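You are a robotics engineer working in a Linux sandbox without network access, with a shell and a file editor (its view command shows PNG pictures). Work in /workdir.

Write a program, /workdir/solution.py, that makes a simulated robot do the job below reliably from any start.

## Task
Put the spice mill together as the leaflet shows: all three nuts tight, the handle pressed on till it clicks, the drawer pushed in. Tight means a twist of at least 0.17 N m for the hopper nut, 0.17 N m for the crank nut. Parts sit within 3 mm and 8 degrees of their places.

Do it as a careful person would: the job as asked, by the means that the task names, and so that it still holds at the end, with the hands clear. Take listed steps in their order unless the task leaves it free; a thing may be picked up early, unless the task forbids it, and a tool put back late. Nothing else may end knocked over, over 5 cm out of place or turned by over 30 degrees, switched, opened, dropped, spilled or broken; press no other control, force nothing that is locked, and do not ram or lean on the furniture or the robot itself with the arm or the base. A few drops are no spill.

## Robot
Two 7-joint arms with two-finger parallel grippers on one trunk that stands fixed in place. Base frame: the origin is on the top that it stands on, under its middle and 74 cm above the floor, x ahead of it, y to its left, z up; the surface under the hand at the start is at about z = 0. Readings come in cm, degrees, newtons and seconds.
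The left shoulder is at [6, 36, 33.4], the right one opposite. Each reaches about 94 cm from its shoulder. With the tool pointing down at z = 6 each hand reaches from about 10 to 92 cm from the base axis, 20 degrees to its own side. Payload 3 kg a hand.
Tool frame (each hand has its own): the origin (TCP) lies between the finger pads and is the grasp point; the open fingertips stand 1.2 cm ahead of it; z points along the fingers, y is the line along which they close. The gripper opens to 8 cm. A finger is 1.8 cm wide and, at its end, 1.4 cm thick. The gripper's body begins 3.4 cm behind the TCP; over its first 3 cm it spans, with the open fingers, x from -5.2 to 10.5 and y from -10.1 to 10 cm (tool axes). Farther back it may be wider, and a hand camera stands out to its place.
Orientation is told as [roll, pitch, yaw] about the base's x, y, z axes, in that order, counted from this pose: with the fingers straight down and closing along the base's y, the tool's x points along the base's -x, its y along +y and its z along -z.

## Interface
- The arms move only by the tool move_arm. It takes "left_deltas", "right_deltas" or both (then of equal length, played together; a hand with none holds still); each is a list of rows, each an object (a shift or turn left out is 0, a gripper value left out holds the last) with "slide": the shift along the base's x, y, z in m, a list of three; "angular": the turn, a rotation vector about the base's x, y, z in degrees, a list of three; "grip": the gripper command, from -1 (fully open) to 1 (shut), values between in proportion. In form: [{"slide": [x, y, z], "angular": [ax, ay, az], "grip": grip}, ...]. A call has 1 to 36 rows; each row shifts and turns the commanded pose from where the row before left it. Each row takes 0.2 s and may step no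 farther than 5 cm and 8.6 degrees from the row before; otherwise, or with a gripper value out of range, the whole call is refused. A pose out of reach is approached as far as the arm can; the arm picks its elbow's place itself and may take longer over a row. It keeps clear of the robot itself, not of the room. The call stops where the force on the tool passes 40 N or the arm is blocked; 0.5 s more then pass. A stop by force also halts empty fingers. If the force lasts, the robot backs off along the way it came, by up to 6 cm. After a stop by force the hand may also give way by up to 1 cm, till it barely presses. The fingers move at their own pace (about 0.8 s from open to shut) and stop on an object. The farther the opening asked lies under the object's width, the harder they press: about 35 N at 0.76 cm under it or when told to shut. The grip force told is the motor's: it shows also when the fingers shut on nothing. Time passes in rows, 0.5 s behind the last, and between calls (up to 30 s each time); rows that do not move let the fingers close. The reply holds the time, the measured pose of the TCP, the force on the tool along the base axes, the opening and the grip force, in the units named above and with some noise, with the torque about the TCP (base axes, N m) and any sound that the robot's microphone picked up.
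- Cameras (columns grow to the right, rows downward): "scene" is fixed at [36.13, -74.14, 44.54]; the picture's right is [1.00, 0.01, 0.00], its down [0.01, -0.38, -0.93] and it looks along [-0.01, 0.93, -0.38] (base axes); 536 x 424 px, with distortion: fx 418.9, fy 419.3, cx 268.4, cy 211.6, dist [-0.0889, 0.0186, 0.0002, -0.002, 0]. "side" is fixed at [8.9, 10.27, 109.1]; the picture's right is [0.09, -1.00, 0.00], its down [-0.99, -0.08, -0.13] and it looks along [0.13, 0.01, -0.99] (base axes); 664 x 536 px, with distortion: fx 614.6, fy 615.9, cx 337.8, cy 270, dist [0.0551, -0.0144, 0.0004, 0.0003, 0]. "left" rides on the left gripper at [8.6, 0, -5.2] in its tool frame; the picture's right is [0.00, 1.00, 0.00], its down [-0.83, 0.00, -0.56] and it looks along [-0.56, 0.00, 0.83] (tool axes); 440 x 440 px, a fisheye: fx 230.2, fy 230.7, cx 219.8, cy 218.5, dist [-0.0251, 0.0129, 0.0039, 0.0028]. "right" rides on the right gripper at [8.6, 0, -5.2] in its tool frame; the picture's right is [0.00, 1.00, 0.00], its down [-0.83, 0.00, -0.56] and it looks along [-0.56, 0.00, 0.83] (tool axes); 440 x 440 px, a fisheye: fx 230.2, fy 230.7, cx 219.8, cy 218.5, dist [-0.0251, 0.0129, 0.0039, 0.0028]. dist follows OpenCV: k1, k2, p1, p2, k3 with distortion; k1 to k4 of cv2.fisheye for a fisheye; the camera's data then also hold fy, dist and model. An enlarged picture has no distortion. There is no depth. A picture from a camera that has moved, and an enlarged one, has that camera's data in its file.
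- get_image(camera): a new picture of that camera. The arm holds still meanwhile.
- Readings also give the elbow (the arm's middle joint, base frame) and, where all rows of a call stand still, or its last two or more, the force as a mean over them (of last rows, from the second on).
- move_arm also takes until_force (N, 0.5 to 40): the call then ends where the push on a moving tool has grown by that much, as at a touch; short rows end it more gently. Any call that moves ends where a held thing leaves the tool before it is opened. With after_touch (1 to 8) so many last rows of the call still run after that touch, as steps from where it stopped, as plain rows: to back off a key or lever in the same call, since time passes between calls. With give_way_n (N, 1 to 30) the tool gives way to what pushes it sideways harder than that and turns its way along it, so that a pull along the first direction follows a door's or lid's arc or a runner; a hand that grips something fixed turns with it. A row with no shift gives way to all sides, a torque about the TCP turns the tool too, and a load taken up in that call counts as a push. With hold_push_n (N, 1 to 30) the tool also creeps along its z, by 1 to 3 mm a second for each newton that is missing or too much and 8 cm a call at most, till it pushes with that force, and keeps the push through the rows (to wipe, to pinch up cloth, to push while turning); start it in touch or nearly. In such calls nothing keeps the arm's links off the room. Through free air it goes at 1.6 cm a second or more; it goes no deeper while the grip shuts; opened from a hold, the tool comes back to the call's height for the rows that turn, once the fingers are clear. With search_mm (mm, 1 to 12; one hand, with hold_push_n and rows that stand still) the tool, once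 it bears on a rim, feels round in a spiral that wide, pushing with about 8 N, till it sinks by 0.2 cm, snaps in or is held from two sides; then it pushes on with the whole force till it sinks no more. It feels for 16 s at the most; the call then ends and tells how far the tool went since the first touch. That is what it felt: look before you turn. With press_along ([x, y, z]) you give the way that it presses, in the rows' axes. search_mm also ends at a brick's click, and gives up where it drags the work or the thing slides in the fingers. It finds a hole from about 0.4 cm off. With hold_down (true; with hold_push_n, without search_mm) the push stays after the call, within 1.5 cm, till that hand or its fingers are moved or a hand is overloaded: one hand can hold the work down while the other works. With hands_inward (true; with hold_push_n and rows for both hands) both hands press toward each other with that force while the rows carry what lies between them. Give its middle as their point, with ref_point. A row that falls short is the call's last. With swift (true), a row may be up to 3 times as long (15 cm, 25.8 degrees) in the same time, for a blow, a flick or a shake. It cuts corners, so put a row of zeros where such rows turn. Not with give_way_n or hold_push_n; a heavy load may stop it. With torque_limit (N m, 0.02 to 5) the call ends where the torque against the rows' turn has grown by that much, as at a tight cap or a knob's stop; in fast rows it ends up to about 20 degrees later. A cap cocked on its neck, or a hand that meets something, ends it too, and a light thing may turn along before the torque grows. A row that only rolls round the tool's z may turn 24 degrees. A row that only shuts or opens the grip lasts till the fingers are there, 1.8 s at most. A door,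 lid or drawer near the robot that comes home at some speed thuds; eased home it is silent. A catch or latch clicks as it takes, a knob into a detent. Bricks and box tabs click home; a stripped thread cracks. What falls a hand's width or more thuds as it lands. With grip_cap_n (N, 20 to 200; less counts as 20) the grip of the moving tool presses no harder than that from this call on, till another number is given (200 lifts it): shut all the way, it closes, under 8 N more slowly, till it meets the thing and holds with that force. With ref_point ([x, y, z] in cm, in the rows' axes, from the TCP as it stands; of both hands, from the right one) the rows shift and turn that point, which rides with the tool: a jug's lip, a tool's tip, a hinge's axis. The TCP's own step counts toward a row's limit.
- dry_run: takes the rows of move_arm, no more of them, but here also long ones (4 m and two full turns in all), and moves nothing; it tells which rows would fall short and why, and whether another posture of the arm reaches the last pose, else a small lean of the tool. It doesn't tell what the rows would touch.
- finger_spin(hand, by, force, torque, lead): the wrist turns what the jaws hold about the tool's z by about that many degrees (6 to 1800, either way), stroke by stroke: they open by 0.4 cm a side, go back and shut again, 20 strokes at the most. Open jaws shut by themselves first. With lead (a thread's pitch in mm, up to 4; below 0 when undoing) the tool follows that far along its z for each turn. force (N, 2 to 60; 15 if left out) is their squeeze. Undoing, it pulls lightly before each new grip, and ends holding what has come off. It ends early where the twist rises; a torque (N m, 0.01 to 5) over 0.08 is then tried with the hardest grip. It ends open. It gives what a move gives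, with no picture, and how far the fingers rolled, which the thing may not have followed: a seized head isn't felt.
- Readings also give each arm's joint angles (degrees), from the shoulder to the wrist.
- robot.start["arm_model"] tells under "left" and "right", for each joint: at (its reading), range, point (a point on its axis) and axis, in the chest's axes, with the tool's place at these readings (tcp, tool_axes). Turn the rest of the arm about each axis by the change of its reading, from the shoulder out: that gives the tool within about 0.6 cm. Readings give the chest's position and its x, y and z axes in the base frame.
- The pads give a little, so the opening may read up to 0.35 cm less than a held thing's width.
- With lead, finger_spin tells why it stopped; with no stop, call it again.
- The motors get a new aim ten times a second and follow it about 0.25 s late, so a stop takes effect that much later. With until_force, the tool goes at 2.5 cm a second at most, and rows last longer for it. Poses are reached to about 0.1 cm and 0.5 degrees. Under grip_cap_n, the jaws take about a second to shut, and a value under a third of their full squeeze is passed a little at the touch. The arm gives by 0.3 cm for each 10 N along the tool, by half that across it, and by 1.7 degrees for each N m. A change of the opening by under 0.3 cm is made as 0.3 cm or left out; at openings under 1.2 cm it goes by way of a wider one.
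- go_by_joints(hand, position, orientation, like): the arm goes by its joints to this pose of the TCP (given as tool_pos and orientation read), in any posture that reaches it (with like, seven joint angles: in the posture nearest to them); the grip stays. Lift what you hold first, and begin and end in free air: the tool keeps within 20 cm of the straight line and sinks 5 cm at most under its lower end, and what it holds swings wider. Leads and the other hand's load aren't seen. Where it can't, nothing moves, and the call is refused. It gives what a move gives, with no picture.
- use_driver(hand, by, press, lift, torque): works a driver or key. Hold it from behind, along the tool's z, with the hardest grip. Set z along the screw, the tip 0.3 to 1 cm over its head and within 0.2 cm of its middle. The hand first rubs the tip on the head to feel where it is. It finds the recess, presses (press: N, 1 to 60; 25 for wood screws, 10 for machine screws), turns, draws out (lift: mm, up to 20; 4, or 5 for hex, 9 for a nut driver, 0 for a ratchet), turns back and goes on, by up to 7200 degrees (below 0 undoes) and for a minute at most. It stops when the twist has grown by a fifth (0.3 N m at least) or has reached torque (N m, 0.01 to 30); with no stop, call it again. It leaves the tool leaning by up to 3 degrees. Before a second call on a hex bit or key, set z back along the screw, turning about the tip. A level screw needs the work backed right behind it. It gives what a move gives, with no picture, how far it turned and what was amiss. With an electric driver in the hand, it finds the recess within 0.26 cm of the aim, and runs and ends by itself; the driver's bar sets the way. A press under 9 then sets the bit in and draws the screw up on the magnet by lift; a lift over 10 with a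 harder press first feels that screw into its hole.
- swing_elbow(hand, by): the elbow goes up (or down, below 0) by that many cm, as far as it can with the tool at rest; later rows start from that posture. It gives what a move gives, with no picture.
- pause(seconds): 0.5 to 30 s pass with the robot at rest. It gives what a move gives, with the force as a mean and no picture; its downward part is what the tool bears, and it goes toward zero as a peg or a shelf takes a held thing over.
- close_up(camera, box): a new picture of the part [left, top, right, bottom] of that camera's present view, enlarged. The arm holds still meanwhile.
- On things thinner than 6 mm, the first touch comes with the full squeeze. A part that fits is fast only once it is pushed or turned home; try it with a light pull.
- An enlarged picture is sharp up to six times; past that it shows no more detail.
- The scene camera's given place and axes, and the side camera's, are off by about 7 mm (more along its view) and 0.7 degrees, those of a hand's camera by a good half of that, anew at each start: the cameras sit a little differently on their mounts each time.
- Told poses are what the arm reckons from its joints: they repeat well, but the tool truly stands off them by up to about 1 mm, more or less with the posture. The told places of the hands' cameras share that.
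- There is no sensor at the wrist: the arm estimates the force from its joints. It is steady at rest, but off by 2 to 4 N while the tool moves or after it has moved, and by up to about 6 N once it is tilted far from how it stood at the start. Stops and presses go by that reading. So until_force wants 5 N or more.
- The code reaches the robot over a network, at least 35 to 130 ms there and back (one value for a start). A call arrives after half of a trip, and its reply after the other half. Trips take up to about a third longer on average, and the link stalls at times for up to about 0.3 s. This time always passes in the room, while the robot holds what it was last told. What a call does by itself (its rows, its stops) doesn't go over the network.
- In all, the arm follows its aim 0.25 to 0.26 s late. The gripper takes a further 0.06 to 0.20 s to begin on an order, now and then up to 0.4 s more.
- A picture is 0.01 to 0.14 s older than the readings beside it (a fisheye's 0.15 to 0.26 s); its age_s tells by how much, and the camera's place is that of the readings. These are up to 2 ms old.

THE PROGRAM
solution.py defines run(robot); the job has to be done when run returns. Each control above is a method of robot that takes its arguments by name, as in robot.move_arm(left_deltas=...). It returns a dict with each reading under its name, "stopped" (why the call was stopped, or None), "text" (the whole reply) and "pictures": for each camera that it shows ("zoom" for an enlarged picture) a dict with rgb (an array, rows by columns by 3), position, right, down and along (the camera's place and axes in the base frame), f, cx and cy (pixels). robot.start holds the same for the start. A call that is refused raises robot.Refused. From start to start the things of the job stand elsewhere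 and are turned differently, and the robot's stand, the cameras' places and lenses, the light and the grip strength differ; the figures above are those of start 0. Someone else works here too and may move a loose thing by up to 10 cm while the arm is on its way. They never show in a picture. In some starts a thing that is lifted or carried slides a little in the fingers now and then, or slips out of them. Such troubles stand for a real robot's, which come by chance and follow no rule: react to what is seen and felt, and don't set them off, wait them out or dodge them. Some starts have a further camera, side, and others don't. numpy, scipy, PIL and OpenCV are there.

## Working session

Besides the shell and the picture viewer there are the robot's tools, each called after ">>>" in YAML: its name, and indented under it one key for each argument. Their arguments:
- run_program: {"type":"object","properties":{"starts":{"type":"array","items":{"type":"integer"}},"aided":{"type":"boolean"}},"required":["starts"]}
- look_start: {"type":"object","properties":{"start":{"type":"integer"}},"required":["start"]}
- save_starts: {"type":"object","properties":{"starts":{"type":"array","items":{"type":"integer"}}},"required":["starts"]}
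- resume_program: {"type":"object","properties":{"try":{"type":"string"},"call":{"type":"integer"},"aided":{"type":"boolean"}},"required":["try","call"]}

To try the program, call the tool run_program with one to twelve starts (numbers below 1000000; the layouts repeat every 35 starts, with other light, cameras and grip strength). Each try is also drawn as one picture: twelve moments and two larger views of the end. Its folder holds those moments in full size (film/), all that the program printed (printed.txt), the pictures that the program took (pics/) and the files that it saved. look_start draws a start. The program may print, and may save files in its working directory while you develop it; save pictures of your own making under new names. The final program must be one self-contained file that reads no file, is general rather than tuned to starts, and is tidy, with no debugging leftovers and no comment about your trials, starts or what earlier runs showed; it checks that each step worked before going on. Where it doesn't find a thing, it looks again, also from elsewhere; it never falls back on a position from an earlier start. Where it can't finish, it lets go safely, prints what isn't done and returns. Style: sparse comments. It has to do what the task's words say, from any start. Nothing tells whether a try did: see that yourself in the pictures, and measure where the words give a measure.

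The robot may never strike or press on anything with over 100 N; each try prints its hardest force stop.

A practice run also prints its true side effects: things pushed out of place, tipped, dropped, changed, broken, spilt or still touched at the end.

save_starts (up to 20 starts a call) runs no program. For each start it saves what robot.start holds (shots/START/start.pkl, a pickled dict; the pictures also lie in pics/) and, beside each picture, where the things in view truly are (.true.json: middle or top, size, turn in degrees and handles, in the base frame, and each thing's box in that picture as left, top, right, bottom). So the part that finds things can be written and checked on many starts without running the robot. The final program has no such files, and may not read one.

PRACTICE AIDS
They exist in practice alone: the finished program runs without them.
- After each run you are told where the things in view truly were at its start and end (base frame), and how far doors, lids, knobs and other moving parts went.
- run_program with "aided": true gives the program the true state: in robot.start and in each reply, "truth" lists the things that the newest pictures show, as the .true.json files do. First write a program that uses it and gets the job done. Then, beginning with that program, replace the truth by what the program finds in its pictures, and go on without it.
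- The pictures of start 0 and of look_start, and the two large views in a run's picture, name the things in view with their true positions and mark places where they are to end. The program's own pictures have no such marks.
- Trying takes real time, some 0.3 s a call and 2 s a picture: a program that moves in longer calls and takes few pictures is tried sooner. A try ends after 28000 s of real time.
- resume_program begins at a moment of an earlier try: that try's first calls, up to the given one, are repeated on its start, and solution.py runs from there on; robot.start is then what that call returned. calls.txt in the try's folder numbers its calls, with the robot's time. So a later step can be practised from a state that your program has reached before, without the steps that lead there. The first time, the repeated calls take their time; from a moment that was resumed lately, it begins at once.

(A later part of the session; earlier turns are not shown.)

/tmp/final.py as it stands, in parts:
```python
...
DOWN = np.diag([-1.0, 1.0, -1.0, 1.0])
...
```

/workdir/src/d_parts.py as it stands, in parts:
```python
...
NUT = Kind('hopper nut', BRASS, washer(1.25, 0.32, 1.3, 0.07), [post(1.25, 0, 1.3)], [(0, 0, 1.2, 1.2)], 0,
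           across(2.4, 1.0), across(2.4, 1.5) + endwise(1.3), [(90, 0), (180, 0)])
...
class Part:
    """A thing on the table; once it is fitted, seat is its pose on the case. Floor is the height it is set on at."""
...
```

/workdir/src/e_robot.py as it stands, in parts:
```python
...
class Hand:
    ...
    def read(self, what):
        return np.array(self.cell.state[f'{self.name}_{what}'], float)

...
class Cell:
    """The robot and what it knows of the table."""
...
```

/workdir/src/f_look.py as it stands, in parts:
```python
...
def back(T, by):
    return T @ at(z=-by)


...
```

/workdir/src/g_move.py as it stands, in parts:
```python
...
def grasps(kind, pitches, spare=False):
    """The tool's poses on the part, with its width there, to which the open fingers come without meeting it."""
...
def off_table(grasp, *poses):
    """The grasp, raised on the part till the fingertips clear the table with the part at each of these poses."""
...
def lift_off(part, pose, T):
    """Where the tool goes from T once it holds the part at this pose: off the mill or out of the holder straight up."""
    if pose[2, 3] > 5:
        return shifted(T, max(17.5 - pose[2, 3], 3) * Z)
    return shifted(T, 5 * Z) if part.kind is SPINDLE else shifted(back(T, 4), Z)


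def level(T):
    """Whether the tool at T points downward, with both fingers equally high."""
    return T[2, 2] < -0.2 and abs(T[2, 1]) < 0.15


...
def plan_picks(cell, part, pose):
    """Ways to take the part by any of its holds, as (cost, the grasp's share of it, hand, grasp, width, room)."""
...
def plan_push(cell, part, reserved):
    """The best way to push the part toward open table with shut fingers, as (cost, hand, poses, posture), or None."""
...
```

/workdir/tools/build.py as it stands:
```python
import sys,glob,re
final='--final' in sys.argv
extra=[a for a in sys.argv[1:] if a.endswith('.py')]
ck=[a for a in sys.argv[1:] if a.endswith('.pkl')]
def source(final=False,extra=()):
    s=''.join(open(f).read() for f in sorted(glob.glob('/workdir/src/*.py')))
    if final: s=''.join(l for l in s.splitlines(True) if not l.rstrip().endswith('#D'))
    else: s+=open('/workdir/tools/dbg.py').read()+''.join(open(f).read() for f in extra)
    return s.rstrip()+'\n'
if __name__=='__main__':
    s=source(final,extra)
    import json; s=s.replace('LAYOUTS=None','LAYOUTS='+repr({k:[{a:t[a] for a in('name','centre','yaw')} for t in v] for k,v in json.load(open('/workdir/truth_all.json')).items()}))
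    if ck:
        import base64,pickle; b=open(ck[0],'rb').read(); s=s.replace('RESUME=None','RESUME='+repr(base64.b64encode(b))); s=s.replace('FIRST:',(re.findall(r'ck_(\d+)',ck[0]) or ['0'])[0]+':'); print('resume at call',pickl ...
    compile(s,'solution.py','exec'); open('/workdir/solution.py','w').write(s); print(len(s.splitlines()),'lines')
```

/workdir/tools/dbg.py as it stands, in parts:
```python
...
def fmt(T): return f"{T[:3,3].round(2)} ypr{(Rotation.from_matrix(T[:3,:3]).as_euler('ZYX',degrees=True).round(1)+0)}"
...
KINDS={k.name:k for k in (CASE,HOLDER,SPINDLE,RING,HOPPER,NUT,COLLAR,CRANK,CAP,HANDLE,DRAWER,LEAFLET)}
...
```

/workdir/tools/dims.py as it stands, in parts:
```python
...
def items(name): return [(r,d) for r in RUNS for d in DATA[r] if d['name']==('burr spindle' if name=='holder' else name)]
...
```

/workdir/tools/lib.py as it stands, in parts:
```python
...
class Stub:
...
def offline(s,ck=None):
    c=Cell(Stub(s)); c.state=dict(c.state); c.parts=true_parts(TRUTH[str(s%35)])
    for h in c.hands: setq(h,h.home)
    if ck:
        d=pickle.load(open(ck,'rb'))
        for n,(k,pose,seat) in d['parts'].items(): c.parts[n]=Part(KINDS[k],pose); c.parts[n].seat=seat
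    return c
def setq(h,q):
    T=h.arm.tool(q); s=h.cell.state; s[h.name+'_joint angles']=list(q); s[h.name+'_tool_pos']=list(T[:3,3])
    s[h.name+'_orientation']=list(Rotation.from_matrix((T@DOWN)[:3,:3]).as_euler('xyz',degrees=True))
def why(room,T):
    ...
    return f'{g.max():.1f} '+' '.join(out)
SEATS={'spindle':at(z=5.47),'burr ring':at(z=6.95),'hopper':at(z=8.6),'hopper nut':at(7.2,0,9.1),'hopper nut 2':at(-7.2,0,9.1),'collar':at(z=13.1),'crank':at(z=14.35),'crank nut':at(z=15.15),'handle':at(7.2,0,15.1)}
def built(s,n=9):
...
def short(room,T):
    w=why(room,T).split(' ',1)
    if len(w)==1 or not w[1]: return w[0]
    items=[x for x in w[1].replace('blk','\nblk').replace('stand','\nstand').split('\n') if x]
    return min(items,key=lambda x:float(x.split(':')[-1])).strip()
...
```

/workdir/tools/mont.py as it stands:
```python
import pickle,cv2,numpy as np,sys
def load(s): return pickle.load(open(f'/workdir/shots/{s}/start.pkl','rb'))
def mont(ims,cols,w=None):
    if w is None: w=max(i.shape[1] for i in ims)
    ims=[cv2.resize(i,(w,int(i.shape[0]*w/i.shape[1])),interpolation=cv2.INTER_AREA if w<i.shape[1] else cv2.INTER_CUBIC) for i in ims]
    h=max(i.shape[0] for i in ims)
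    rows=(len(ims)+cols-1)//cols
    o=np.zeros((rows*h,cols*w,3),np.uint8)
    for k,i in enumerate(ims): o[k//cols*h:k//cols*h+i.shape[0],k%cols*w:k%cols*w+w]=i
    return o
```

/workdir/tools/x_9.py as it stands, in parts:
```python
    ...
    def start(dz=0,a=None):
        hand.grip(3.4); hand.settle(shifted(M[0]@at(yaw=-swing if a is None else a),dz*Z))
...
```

View /workdir/v/m.png

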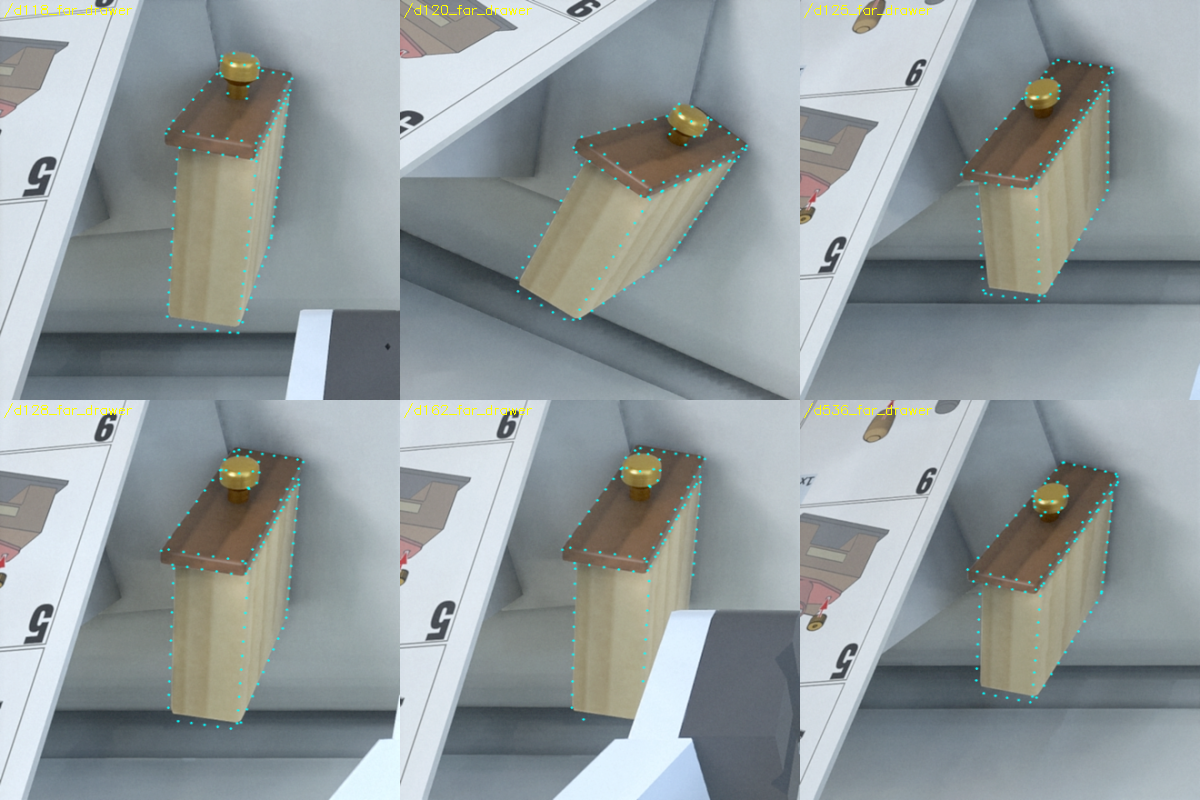

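```bash
cd /workdir; cat >> tools/lib.py <<'E'
def from_ck(f):
    d=pickle.load(open(f,'rb')); s=int(f.split('start')[1].split('/')[0]); r=Stub(s); r.start.update(d['model'])
    c=Cell(r); c.state=dict(c.state); c.parts={}
    for n,(k,pose,seat) in d['parts'].items(): c.parts[n]=Part(KINDS[k],pose); c.parts[n].seat=seat
    for h in c.hands: setq(h,h.home)
    return c
E
cat > /tmp/t.py <<'E'
from lib import *
c=from_ck('../runs/073_start253/ck_5.pkl'); p=c.parts['hopper nut 2']; print(fmt(p.pose),[h.arm.shoulder for h in c.hands])
c0=offline(8); print([h.arm.shoulder for h in c0.hands],[fmt(q.pose) for q in c0.parts.values() if q.kind is NUT])
print([(n,q.pose[:2,3].round()) for n,q in c.parts.items()])
for cc,pp in((c,p),(c0,min((q for q in c0.parts.values() if q.kind is NUT),key=lambda q:q.pose[0,3]))):
    pk=plan_picks(cc,pp,pp.pose); print(len(pk),[(round(k[0],1),k[2].name,fmt(pp.pose@k[3]@DOWN)) for k in pk[:5]])
    pl=plan_push(cc,pp,()); print(pl and (pl[0],pl[1].name,fmt(pl[2][1]@DOWN)))
cnt=collections.Counter()
for h in c.hands:
    room=h.room(4,(p,),alone=True)
    for g,w in grasps(NUT,range(0,360,10)):
        T=p.pose@off_table(g,p.pose)
        if level(T):
            a=[why(room,S) for S in(back(T,6),T,lift_off(p,p.pose,T))]
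            v=min(float(x.split()[0].replace('ok','').replace('noIK','-99')) for x in a)
            if v>-2: print(h.name,fmt(T@DOWN),v,[short(room,S) for S in(back(T,6),T,lift_off(p,p.pose,T))])
E
cd tools; OMP_NUM_THREADS=1 PYTHONPATH=.:$PYTHONPATH python3 /tmp/t.py | cut -c1-420
```

```text
[ 3.44 -7.4  -0.  ] ypr[4.4 0.  0. ] [array([ 6.01, 35.99, 33.39]), array([  6.01, -36.01,  33.39])]
[array([ 6.  , 35.99, 33.38]), array([  6.  , -36.01,  33.38])] ['[ 3.5 -7.3  0. ] ypr[-80.   0.   0.]', '[19.8 -7.6  0. ] ypr[24.  0.  0.]']
[('leaflet', array([53.,  4.])), ('case', array([34.,  8.])), ('hopper', array([34.,  8.])), ('drawer', array([ 33., -17.])), ('holder', array([28., 29.])), ('spindle', array([34.,  8.])), ('hopper nut', array([35.,  1.])), ('hopper nut 2', array([ 3., -7.])), ('collar', array([47., 21.])), ('crank nut', array([ 21., -14.])), ('burr ring', array([34.,  8.])), ('handle', array([ 42., -19.])), ('crank', array([ 58., -2
0 []
None
4 [(np.float64(2.3), 'left', '[ 3.71 -7.47  1.22] ypr[-40.  50.   0.]'), (np.float64(3.0), 'left', '[ 3.71 -7.47  1.72] ypr[-40.  50.   0.]'), (np.float64(4.1), 'right', '[ 3.71 -7.47  1.22] ypr[-40.  50.   0.]'), (np.float64(4.8), 'right', '[ 3.71 -7.47  1.72] ypr[-40.  50.   0.]')]
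None
left [ 3.7  -7.38  1.66] ypr[ 4.4 50.   0. ] -1.4 ['ok0.6', 'stand[11.   3.2  2.2]:link6:-1.4', 'stand[11.   3.2  2.2]:link6:-0.9']
left [ 3.74 -7.38  1.58] ypr[ 4.4 60.   0. ] -1.3 ['ok2.1', 'stand[5.8 5.8 5. ]:link7:-1.3', 'ok0.6']
left [ 3.38 -7.51  1.64] ypr[ 64.4 -20.    0. ] -1.7 ['ok0.2', 'stand[5.8 5.8 5. ]:link6:-1.3', '-0.2']
left [ 3.42 -7.52  1.64] ypr[ 84.4 -20.    0. ] -1.5 ['-1.5', 'stand[5.8 5.8 5. ]:link6:-0.9', '-0.7']
left [ 3.43 -7.46  1.54] ypr[ 84.4 -10.    0. ] -1.7 ['ok0.5', 'stand[5.8 5.8 5. ]:link6:-1.7', 'ok0.1']
left [ 3.47 -7.51  1.64] ypr[104.4 -20.    0. ] -1.9 ['-1.9', 'stand[5.8 5.8 5. ]:link6:-1.2', '-1.1']
left [ 3.56 -7.58  1.7 ] ypr[124.4 -40.    0. ] -1.8 ['-1.8', '-0.8', '-1.3']
left [ 3.5  -7.5   1.64] ypr[124.4 -20.    0. ] -1.2 ['-0.3', 'stand[5.8 5.8 5. ]:link6:-1.2', 'ok0.4']
left [ 3.62 -7.53  1.7 ] ypr[144.4 -40.    0. ] -0.8 ['ok3.0', 'stand[5.8 5.8 5. ]:link7:-0.0', 'ok1.9']
left [ 3.58 -7.5   1.69] ypr[144.4 -30.    0. ] -0.9 ['ok1.6', 'stand[11.   3.2  2.2]:link6:-0.9', 'ok0.6']
left [ 3.65 -7.46  1.7 ] ypr[164.4 -40.    0. ] -1.4 ['ok1.2', 'stand[11.   3.2  2.2]:link6:-1.4', 'stand[11.   3.2  2.2]:link6:-0.1']
left [ 3.24 -7.59  1.66] ypr[-135.6   50.     0. ] -1.3 ['ok0.5', 'stand[5.8 5.8 5. ]:link7:-1.3', 'ok0.5']
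left [ 3.22 -7.61  1.58] ypr[-135.6   60.     0. ] -1.3 ['stand[11.9  9.8  7.5]:link6:-0.6', 'stand[5.8 5.8 5. ]:link7:-1.3', 'ok0.4']
left [ 3.34 -7.6   1.7 ] ypr[-115.6   40.     0. ] -0.9 ['-0.1', 'stand[5.8 5.8 5. ]:link7:-0.9', '-0.6']
left [ 3.56 -7.58  1.7 ] ypr[-55.6  40.    0. ] -1.8 ['-1.8', 'stand[11.   3.2  2.2]:link6:-0.1', '-1.3']
left [ 3.59 -7.62  1.66] ypr[-55.6  50.    0. ] -1.2 ['stand[11.9  9.8  7.5]:link6:-0.4', '-0.9', '-0.8']
left [ 3.62 -7.53  1.7 ] ypr[-35.6  40.    0. ] -0.6 ['ok3.0', 'stand[5.8 5.8 5. ]:link7:-0.0', 'ok1.9']
left [ 3.65 -7.55  1.66] ypr[-35.6  50.    0. ] -0.0 ['ok1.9', 'stand[5.8 5.8 5. ]:link7:-0.0', 'ok2.6']
left [ 3.68 -7.57  1.58] ypr[-35.6  60.    0. ] -0.7 ['ok1.3', '-0.7', 'ok1.9']
left [ 3.65 -7.46  1.7 ] ypr[-15.6  40.    0. ] -1.4 ['ok1.2', 'stand[11.   3.2  2.2]:link6:-1.4', 'stand[11.   3.2  2.2]:link6:-0.1']
left [ 3.69 -7.47  1.66] ypr[-15.6  50.    0. ] -0.8 ['ok2.4', 'stand[5.8 5.8 5. ]:link7:-0.8', 'ok1.1']
left [ 3.73 -7.48  1.58] ypr[-15.6  60.    0. ] -0.8 ['ok2.3', 'stand[5.8 5.8 5. ]:link7:-0.8', 'ok2.3']
right [ 3.7  -7.38  1.66] ypr[ 4.4 50.   0. ] -1.4 ['ok0.6', 'stand[11.   3.2  2.2]:link6:-1.4', 'stand[11.   3.2  2.2]:link6:-0.9']
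right [ 3.74 -7.38  1.58] ypr[ 4.4 60.   0. ] -1.3 ['ok2.1', 'stand[5.8 5.8 5. ]:link7:-1.3', 'ok0.6']
right [ 3.42 -7.52  1.64] ypr[ 84.4 -20.    0. ] -0.9 ['ok1.6', 'stand[5.8 5.8 5. ]:link6:-0.9', 'ok1.3']
right [ 3.43 -7.46  1.54] ypr[ 84.4 -10.    0. ] -1.7 ['ok0.5', 'stand[5.8 5.8 5. ]:link6:-1.7', 'ok0.1']
right [ 3.47 -7.51  1.64] ypr[104.4 -20.    0. ] -1.2 ['ok1.4', 'stand[5.8 5.8 5. ]:link6:-1.2', 'ok1.5']
right [ 3.5  -7.5   1.64] ypr[124.4 -20.    0. ] -1.2 ['ok2.0', 'stand[5.8 5.8 5. ]:link6:-1.2', 'ok1.3']
right [ 3.62 -7.53  1.7 ] ypr[144.4 -40.    0. ] -0.8 ['ok3.0', 'stand[5.8 5.8 5. ]:link7:-0.0', 'ok1.9']
right [ 3.58 -7.5   1.69] ypr[144.4 -30.    0. ] -0.9 ['ok1.6', 'stand[11.   3.2  2.2]:link6:-0.9', 'ok0.6']
right [ 3.65 -7.46  1.7 ] ypr[164.4 -40.    0. ] -1.4 ['ok1.2', 'stand[11.   3.2  2.2]:link6:-1.4', 'stand[11.   3.2  2.2]:link6:-0.1']
right [ 3.24 -7.59  1.66] ypr[-135.6   50.     0. ] -1.3 ['ok0.5', 'stand[5.8 5.8 5. ]:link7:-1.3', 'ok0.5']
right [ 3.22 -7.61  1.58] ypr[-135.6   60.     0. ] -1.3 ['stand[11.9  9.8  7.5]:link6:-0.6', 'stand[5.8 5.8 5. ]:link7:-1.3', 'ok0.2']
right [ 3.59 -7.62  1.66] ypr[-55.6  50.    0. ] -1.2 ['stand[11.9  9.8  7.5]:link6:-0.4', '-0.9', '-0.8']
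right [ 3.62 -7.53  1.7 ] ypr[-35.6  40.    0. ] -0.6 ['ok3.0', 'stand[5.8 5.8 5. ]:link7:-0.0', 'ok1.9']
right [ 3.65 -7.55  1.66] ypr[-35.6  50.    0. ] -0.0 ['ok1.9', 'stand[5.8 5.8 5. ]:link7:-0.0', 'ok2.6']
right [ 3.68 -7.57  1.58] ypr[-35.6  60.    0. ] -0.7 ['ok1.3', '-0.7', 'ok1.9']
right [ 3.65 -7.46  1.7 ] ypr[-15.6  40.    0. ] -1.4 ['ok1.2', 'stand[11.   3.2  2.2]:link6:-1.4', 'stand[11.   3.2  2.2]:link6:-0.1']
right [ 3.69 -7.47  1.66] ypr[-15.6  50.    0. ] -0.8 ['ok2.4', 'stand[5.8 5.8 5. ]:link7:-0.8', 'ok1.1']
right [ 3.73 -7.48  1.58] ypr[-15.6  60.    0. ] -0.8 ['ok2.3', 'stand[5.8 5.8 5. ]:link7:-0.8', 'ok2.3']
```

```bash
cd /workdir; sed -n '1008,1018p' runs/073_start254/calls.txt | cut -c1-260; cat > /tmp/t.py <<'E'
import re,glob,numpy as np,ast
rows=[]
for f in glob.glob('/workdir/runs/073_start25[0178]/calls.txt'):
    L=open(f).read().splitlines()
    print(L[0][:200]); print(L[12][:300]); break
E
python3 /tmp/t.py; grep -n -B3 -A3 "do not get to" runs/073_start252/log.txt | cut -c1-220
```

```text
1008 1399.2 s move_arm
1009 1399.9 s move_arm
1010 1400.9 s move_arm
1011 1402.2 s move_arm
1012 1403.3 s pause
1013 1403.4 s close_up
1014 1406.4 s go_by_joints
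1015 1408.3 s move_arm
1016 1409.0 s move_arm
1017 1410.8 s go_by_joints
1018 1411.9 s pause
1 0.8 s move_arm
13 20.4 s pause
139-[621s #474] fit plan hopper nut left 2.7 2.4 [-0.   0.   1.4] ypr[-20.   0.   0.]
140-[633s #482] sight hopper nut 0.72 [24.13 -6.89 -0.  ] ypr[3.1 0.  0. ] moved [-0.04 -0.2   0.  ] ypr[0. 0. 0.]
141-[635s #483] move_arm says ["stopped in row 10 (left hand): the force on the tool changed by as much as was asked; the commanded pose now lies on the row's line, as far along as the tool got"]
142:[635s #483] FAILED the fingers do not get to the hopper nut
143-[647s #494] found case 0.75 0.78 True [0.99 0.43 1.  ]  [ 35. -13.]
144-[652s #498] found hopper nut 0.7 0.66 True [1.   0.94 1.  ]  [24. -7.]
145-[652s #498] fit plan hopper nut left 2.71 2.4 [-0.   0.   1.4] ypr[20.  0.  0.]
146-[664s #506] sight hopper nut 0.77 [24.14 -6.88 -0.  ] ypr[-3.1  0.   0. ] moved [-0.05 -0.12  0.  ] ypr[0. 0. 0.]
147-[664s #506] mouth 0.029999999999999805
148-[667s #507] move_arm says ["stopped in row 11 (left hand): the force on the tool changed by as much as was asked; the commanded pose now lies on the row's line, as far along as the tool got"]
149:[667s #507] FAILED the fingers do not get to the hopper nut
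150-[679s #518] found case 0.74 0.78 True [0.99 0.43 1.  ]  [ 35. -13.]
151-[683s #522] found hopper nut 0.7 0.66 True [1.   0.93 1.  ]  [24. -7.]
152-[683s #522] shift hopper nut right 1.97 [24.04 -6.65  1.69] ypr[140.4  30.    0. ] [ 16. -14.   0.] ypr[-90.   0.   0.]
```

```bash
cd /workdir; wc -l src/*.py; cat src/f_look.py
```

```text
    99 src/a_geom.py
   249 src/b_arm.py
   300 src/c_eye.py
   209 src/d_parts.py
   207 src/e_robot.py
   179 src/f_look.py
   416 src/g_move.py
   356 src/h_steps.py
   216 src/i_drawer.py
   261 src/j_find.py
    79 src/k_run.py
  2571 total


# ---------------------------------------------------------------- looking

def back(T, by):
    return T @ at(z=-by)


def park(hand):
    if np.abs(hand.q - hand.home).max() > 15:
        hand.travel(hand.home)


def go_to_any(cell, poses):
    """Brings the handier hand to the handiest of these poses, the first ones preferred, and returns it."""
    plans = []
    for hand in cell.hands:
        room = hand.room(alone=True)
        for rank, T in enumerate(poses):
            plan = room.follow([T])
            if plan:
                cost = plan[0] + norm(plan[1][0] - hand.q) / 100 + rank / len(poses) + 3 * bool(hand.held)
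                plans.append((cost, hand, T, plan[1][0]))
    if not plans:
        raise Failed('no hand gets there to look')
    _, hand, T, q = min(plans, key=best)
    park(hand.other)
    hand.travel(q, T)
    return hand


def look_at(cell, point, distance, slant, yaws):
    """Aims a hand's camera at the point, looking down at this slant in one of these directions."""
    aim = at(*-apply(CAMERA, distance * Z))
    return go_to_any(cell, [at(*point, yaw, 34 - slant) @ DOWN @ aim for yaw in yaws])


def screens_for(hand, part):
    others = [p for p in hand.cell.parts.values() if p not in (part, hand.held) and p.pose is not None
              and p.kind is not LEAFLET and norm(p.middle - part.middle) < p.kind.radius + part.kind.radius + 3]
    return hand.screens + [(p.kind.mesh, p.pose) for p in others]


def countersunk(view, washer):
    """Whether the upper face of a nut or the collar ends well outside its bore."""
    margins = np.arange(0.25, -0.12, -0.01)
    top = washer.middle + washer.kind.middle[2] * Z
    points = top + lifted(circle(1), 0)[:, None] * (BORES[washer.kind] + margins[:, None])
    light = sample(np.log(blurred(view.rgb, 1.0) + 25), view.project(points))
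    steps = norm(light[:, 3:] - light[:, :-3])
    edged = steps > 0.03 + 3 * np.median(steps[:, :8])
    ends = np.where(edged.any(1), margins[edged.argmax(1) + 2], 0)
    log('mouth', np.median(ends.reshape(2, -1).mean(0)))  #D
    return np.median(ends.reshape(2, -1).mean(0)) > 0.085


def sight(hand, part, reach=0.8):
    """Measures a part near where it is thought to be: level on the table, or any way if it is loose on the mill."""
    kind, screens, start = part.kind, screens_for(hand, part), part.pose
    view, eye = hand.zoom(part.points, reach + 0.3), (hand.pose @ CAMERA)[:3, 3]
    perched, lying = part.seat is None and start[2, 3] > 5, abs(start[2, 2]) < 0.5
    swing = min(np.degrees(reach / kind.radius), 15) if kind.period or lying else 0
    # The handle's side is curved, so that it rocks when it lies.
    rocks = perched or (lying and kind is HANDLE)
    tilts = grid(14 * perched, 7)
    if rocks and not perched:
        tilts = np.outer(np.array([83, 88, 94]) - angle_between(start[:3, 2], Z), start[:3, 1])
    middle, T = part.middle, shifted(start, -start[2, 3] * Z * (kind is CASE))
    poses = [frame(middle, turn(tilt + a * Z)) @ shifted(T, -middle)
             for a in np.unique(np.linspace(-swing, swing, 5)) for tilt in tilts]
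    shifts = grid(reach, reach / 6, np.eye(3)[:2 + perched])
    found = search(view, part.mesh, poses, shifts, reach / 6, screens, 1 + 2 * rocks) or [(0, T)]
    spread, axes = (0.3, 0.3, 0.05 if kind is CASE else 0.15, 4 * rocks, 4 * perched, swing), about(2, heading(start[:3, 1]))
    score, pose = max((refine([view], part.mesh, T, spread, 0.2, screens, axes, kind.middle) for _, T in found), key=best)
    dbg('sight ' + kind.name, view, [(part.mesh, pose)], screens, kind=kind.name, tool=hand.pose, w=hand.width)  #D
    if kind is not CASE and start[2, 3] < 5:
        pose = shifted(pose, (middle - eye) / (middle - eye)[2] * apply(start - pose, kind.middle)[2])
    log('sight', kind.name, round(score, 2), fmt(pose), 'moved', fmt(inv(part.pose) @ pose))  #D
    if score < kind.sure:
        raise Failed(f'the {kind.name} is not where it was')
    hand.cell.place(part, pose)
    if kind in BORES and part.tumbled and abs(pose[2, 2]) > 0.9 and countersunk(view, part) != (pose[2, 2] < 0):
        part.pose = pose @ TWINS[kind][1]
        raise Failed(f'the {kind.name} lies the other way up')


def showing(hand, part, T):
    """How much of the part's outline the hand's camera would see with the tool at T."""
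    view = copy.copy(hand.cell.lenses[hand.name])
    view.told = T @ CAMERA
    screens = [(mesh, T @ inv(hand.pose) @ S) for mesh, S in hand.screens]
    return len(traced(view, part.mesh, part.pose, screens)[0]) / 500


def peek(hand, part):
    """Measures the part from a little aside, if there is a place where the hand's load does not hide it."""
    here, room = hand.pose, hand.room()
    ways = [[here, shifted(here, z * Z), shifted(here, part.pose[:3, :3] @ (x, y, z))]
            for x, y, z in itertools.product((-12, -8, 0, 8, 12), (0, 5), (8, 16))]
    views = sorted(((showing(hand, part, way[-1]), way) for way in ways), key=best, reverse=True)
    way = next((way for share, way in views if share > 0.1 and room.follow(way, hand.q)), None)
    if way:
        for T in way[1:]:
            if hand.play(hand.rows(T, 2.0))['stopped']:
                break
        sight(hand, part)
        for T in way[-2::-1]:
            hand.line(T, 2.0)


def offset_along(hand, part, way, reach):
    """How far a fitted part stands off its seat along this way; infinite if it is not seen there."""
    mesh, screens = part.kind.mesh, screens_for(hand, part)
    view = hand.zoom(np.r_[part.points, part.points + reach * way], 0.6)
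    found = search(view, mesh, [part.pose], np.arange(-0.2, reach, 0.1)[:, None] * way, 0.12, screens, 2)
    spread = (*(0.06 + 0.2 * np.abs(way)), 1, 1, 2)
    score, pose = max([(0.0, part.pose)] + [refine([view], mesh, T, spread, 0.15, screens) for _, T in found], key=best)
    log('offset', part.kind.name, round(score, 2), fmt(inv(part.pose) @ pose))  #D
    dbg('seat ' + part.kind.name, view, [(mesh, pose)], screens, kind=part.kind.name, tool=hand.pose, w=hand.width)  #D
    return (pose - part.pose)[:3, 3] @ way if score >= part.kind.sure else np.inf


def inspect(hand):
    """Measures how the held part sits in the fingers, and tells whether it is seen well."""
    part, tool = hand.held, hand.pose
    T, screens, mesh = tool @ hand.grasp, hand.screens[:1], part.kind.mesh
    points = apply(T, mesh.points)
    view = hand.zoom(points, 0.6)

    def fitted(pose, swing):
        spread, pivot = (0.2, 0.1, 0.2, swing / 3, swing, swing / 2), apply(inv(pose), tool[:3, 3])
        score, pose = refine([view], mesh, pose, spread, 0.25, screens, tool[:3, :3], pivot)
        slid = norm(apply(pose @ inv(T), tool[:3, 3]) - tool[:3, 3])
        risen = max(0, apply(pose - T, part.kind.middle)[2] - 0.4)
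        return score - 0.015 * slid - 0.1 * risen - norm(turn_between(T, pose)) / 500 - swing / 100, pose

    score, part.pose = max(fitted(T, 0), fitted(T, 3), key=best)
    if score < 0.6:
        down = unit(tool[2, 1] * tool[:3, 1] - Z)
        shifts = np.concatenate([grid(1.1, 0.15, (tool[:3, 0], tool[:3, 2])) + k * down for k in range(4)])
        view = view if score > part.kind.sure + 0.1 else hand.zoom(np.r_[points, points + 3 * down], 1)
        sectors = range(-8, 9, 4), range(12, 40, 5), range(-37, -11, 5), range(42, 90, 6), range(-84, -40, 6)
        found = [search(view, mesh, [tool @ at(pitch=pitch) @ hand.grasp for pitch in pitches], shifts, 0.15, screens, 2)
                 for pitches in sectors]
        others = [fitted(pose, 4) for _, pose in itertools.chain(*found)]
        score, part.pose = max([(score, part.pose)] + [(s - 0.02, pose) for s, pose in others], key=best)
    log('inspect', part.kind.name, round(score, 2), 'change', fmt(inv(tool) @ part.pose @ inv(hand.grasp)), dbg_held(part))  #D
    dbg('held ' + part.kind.name, view, [(mesh, part.pose)], screens, kind=part.kind.name, tool=tool, w=hand.width, before=T)  #D
    # The drawer fits closely, and how it was taken is known better than a picture shows it.
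    if score >= part.kind.sure and not (part.kind is DRAWER and alike(T, part.pose, 0.45, 3.5)):
        hand.grasp = inv(tool) @ part.pose
    return score >= part.kind.sure


def calibrate(hand):
    """Finds the camera's true place on the hand from views of the case."""
    cell, case = hand.cell, hand.cell.parts['case']
    park(hand.other)
    room, views, stations = hand.room(), [], []
    spins = np.array([-160, -45, 70])
    for shift in grid(12, 4):
        plan = room.follow([at(*(case.pose[:3, 3] + shift)[:2], 24) @ DOWN])
        if plan and room.clearance(np.c_[np.tile(plan[1][0, :6], (3, 1)), spins]).min() > 1:
            stations.append((plan[0] + norm(shift) / 6, shift, plan[1][0]))
    pairs = [(a[0] + b[0] / 2 + norm(a[2] - b[2]) / 100, a[2], b[2])
             for a in stations for b in stations if norm(a[1] - b[1]) > 7]
    if not pairs:
        raise Failed(f'the {hand.name} hand does not get over the case')
    _, first, second = min(pairs, key=best)
    for q in [np.r_[first[:6], last] for last in sorted(spins, key=lambda a: -abs(a - second[6]))] + [second]:
        hand.travel(q)
        views.append(hand.zoom(case.points, 2))
    x = None
    for reach in (1.2, 0.3):
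        x, _ = fit(views, CASE.mesh, lambda x, _: case.pose @ at(x[6], x[7], 0, x[8]), [0.5] * 8 + [2], reach,
                   mount_of=lambda x: nudge(x[:6]), start=x)
    hand.mount = nudge(x[:6])
    cell.place(case, case.pose @ at(x[6], x[7], 0, x[8]))
    log('calibrated', hand.name, x.round(3), round(_, 2))  #D
```

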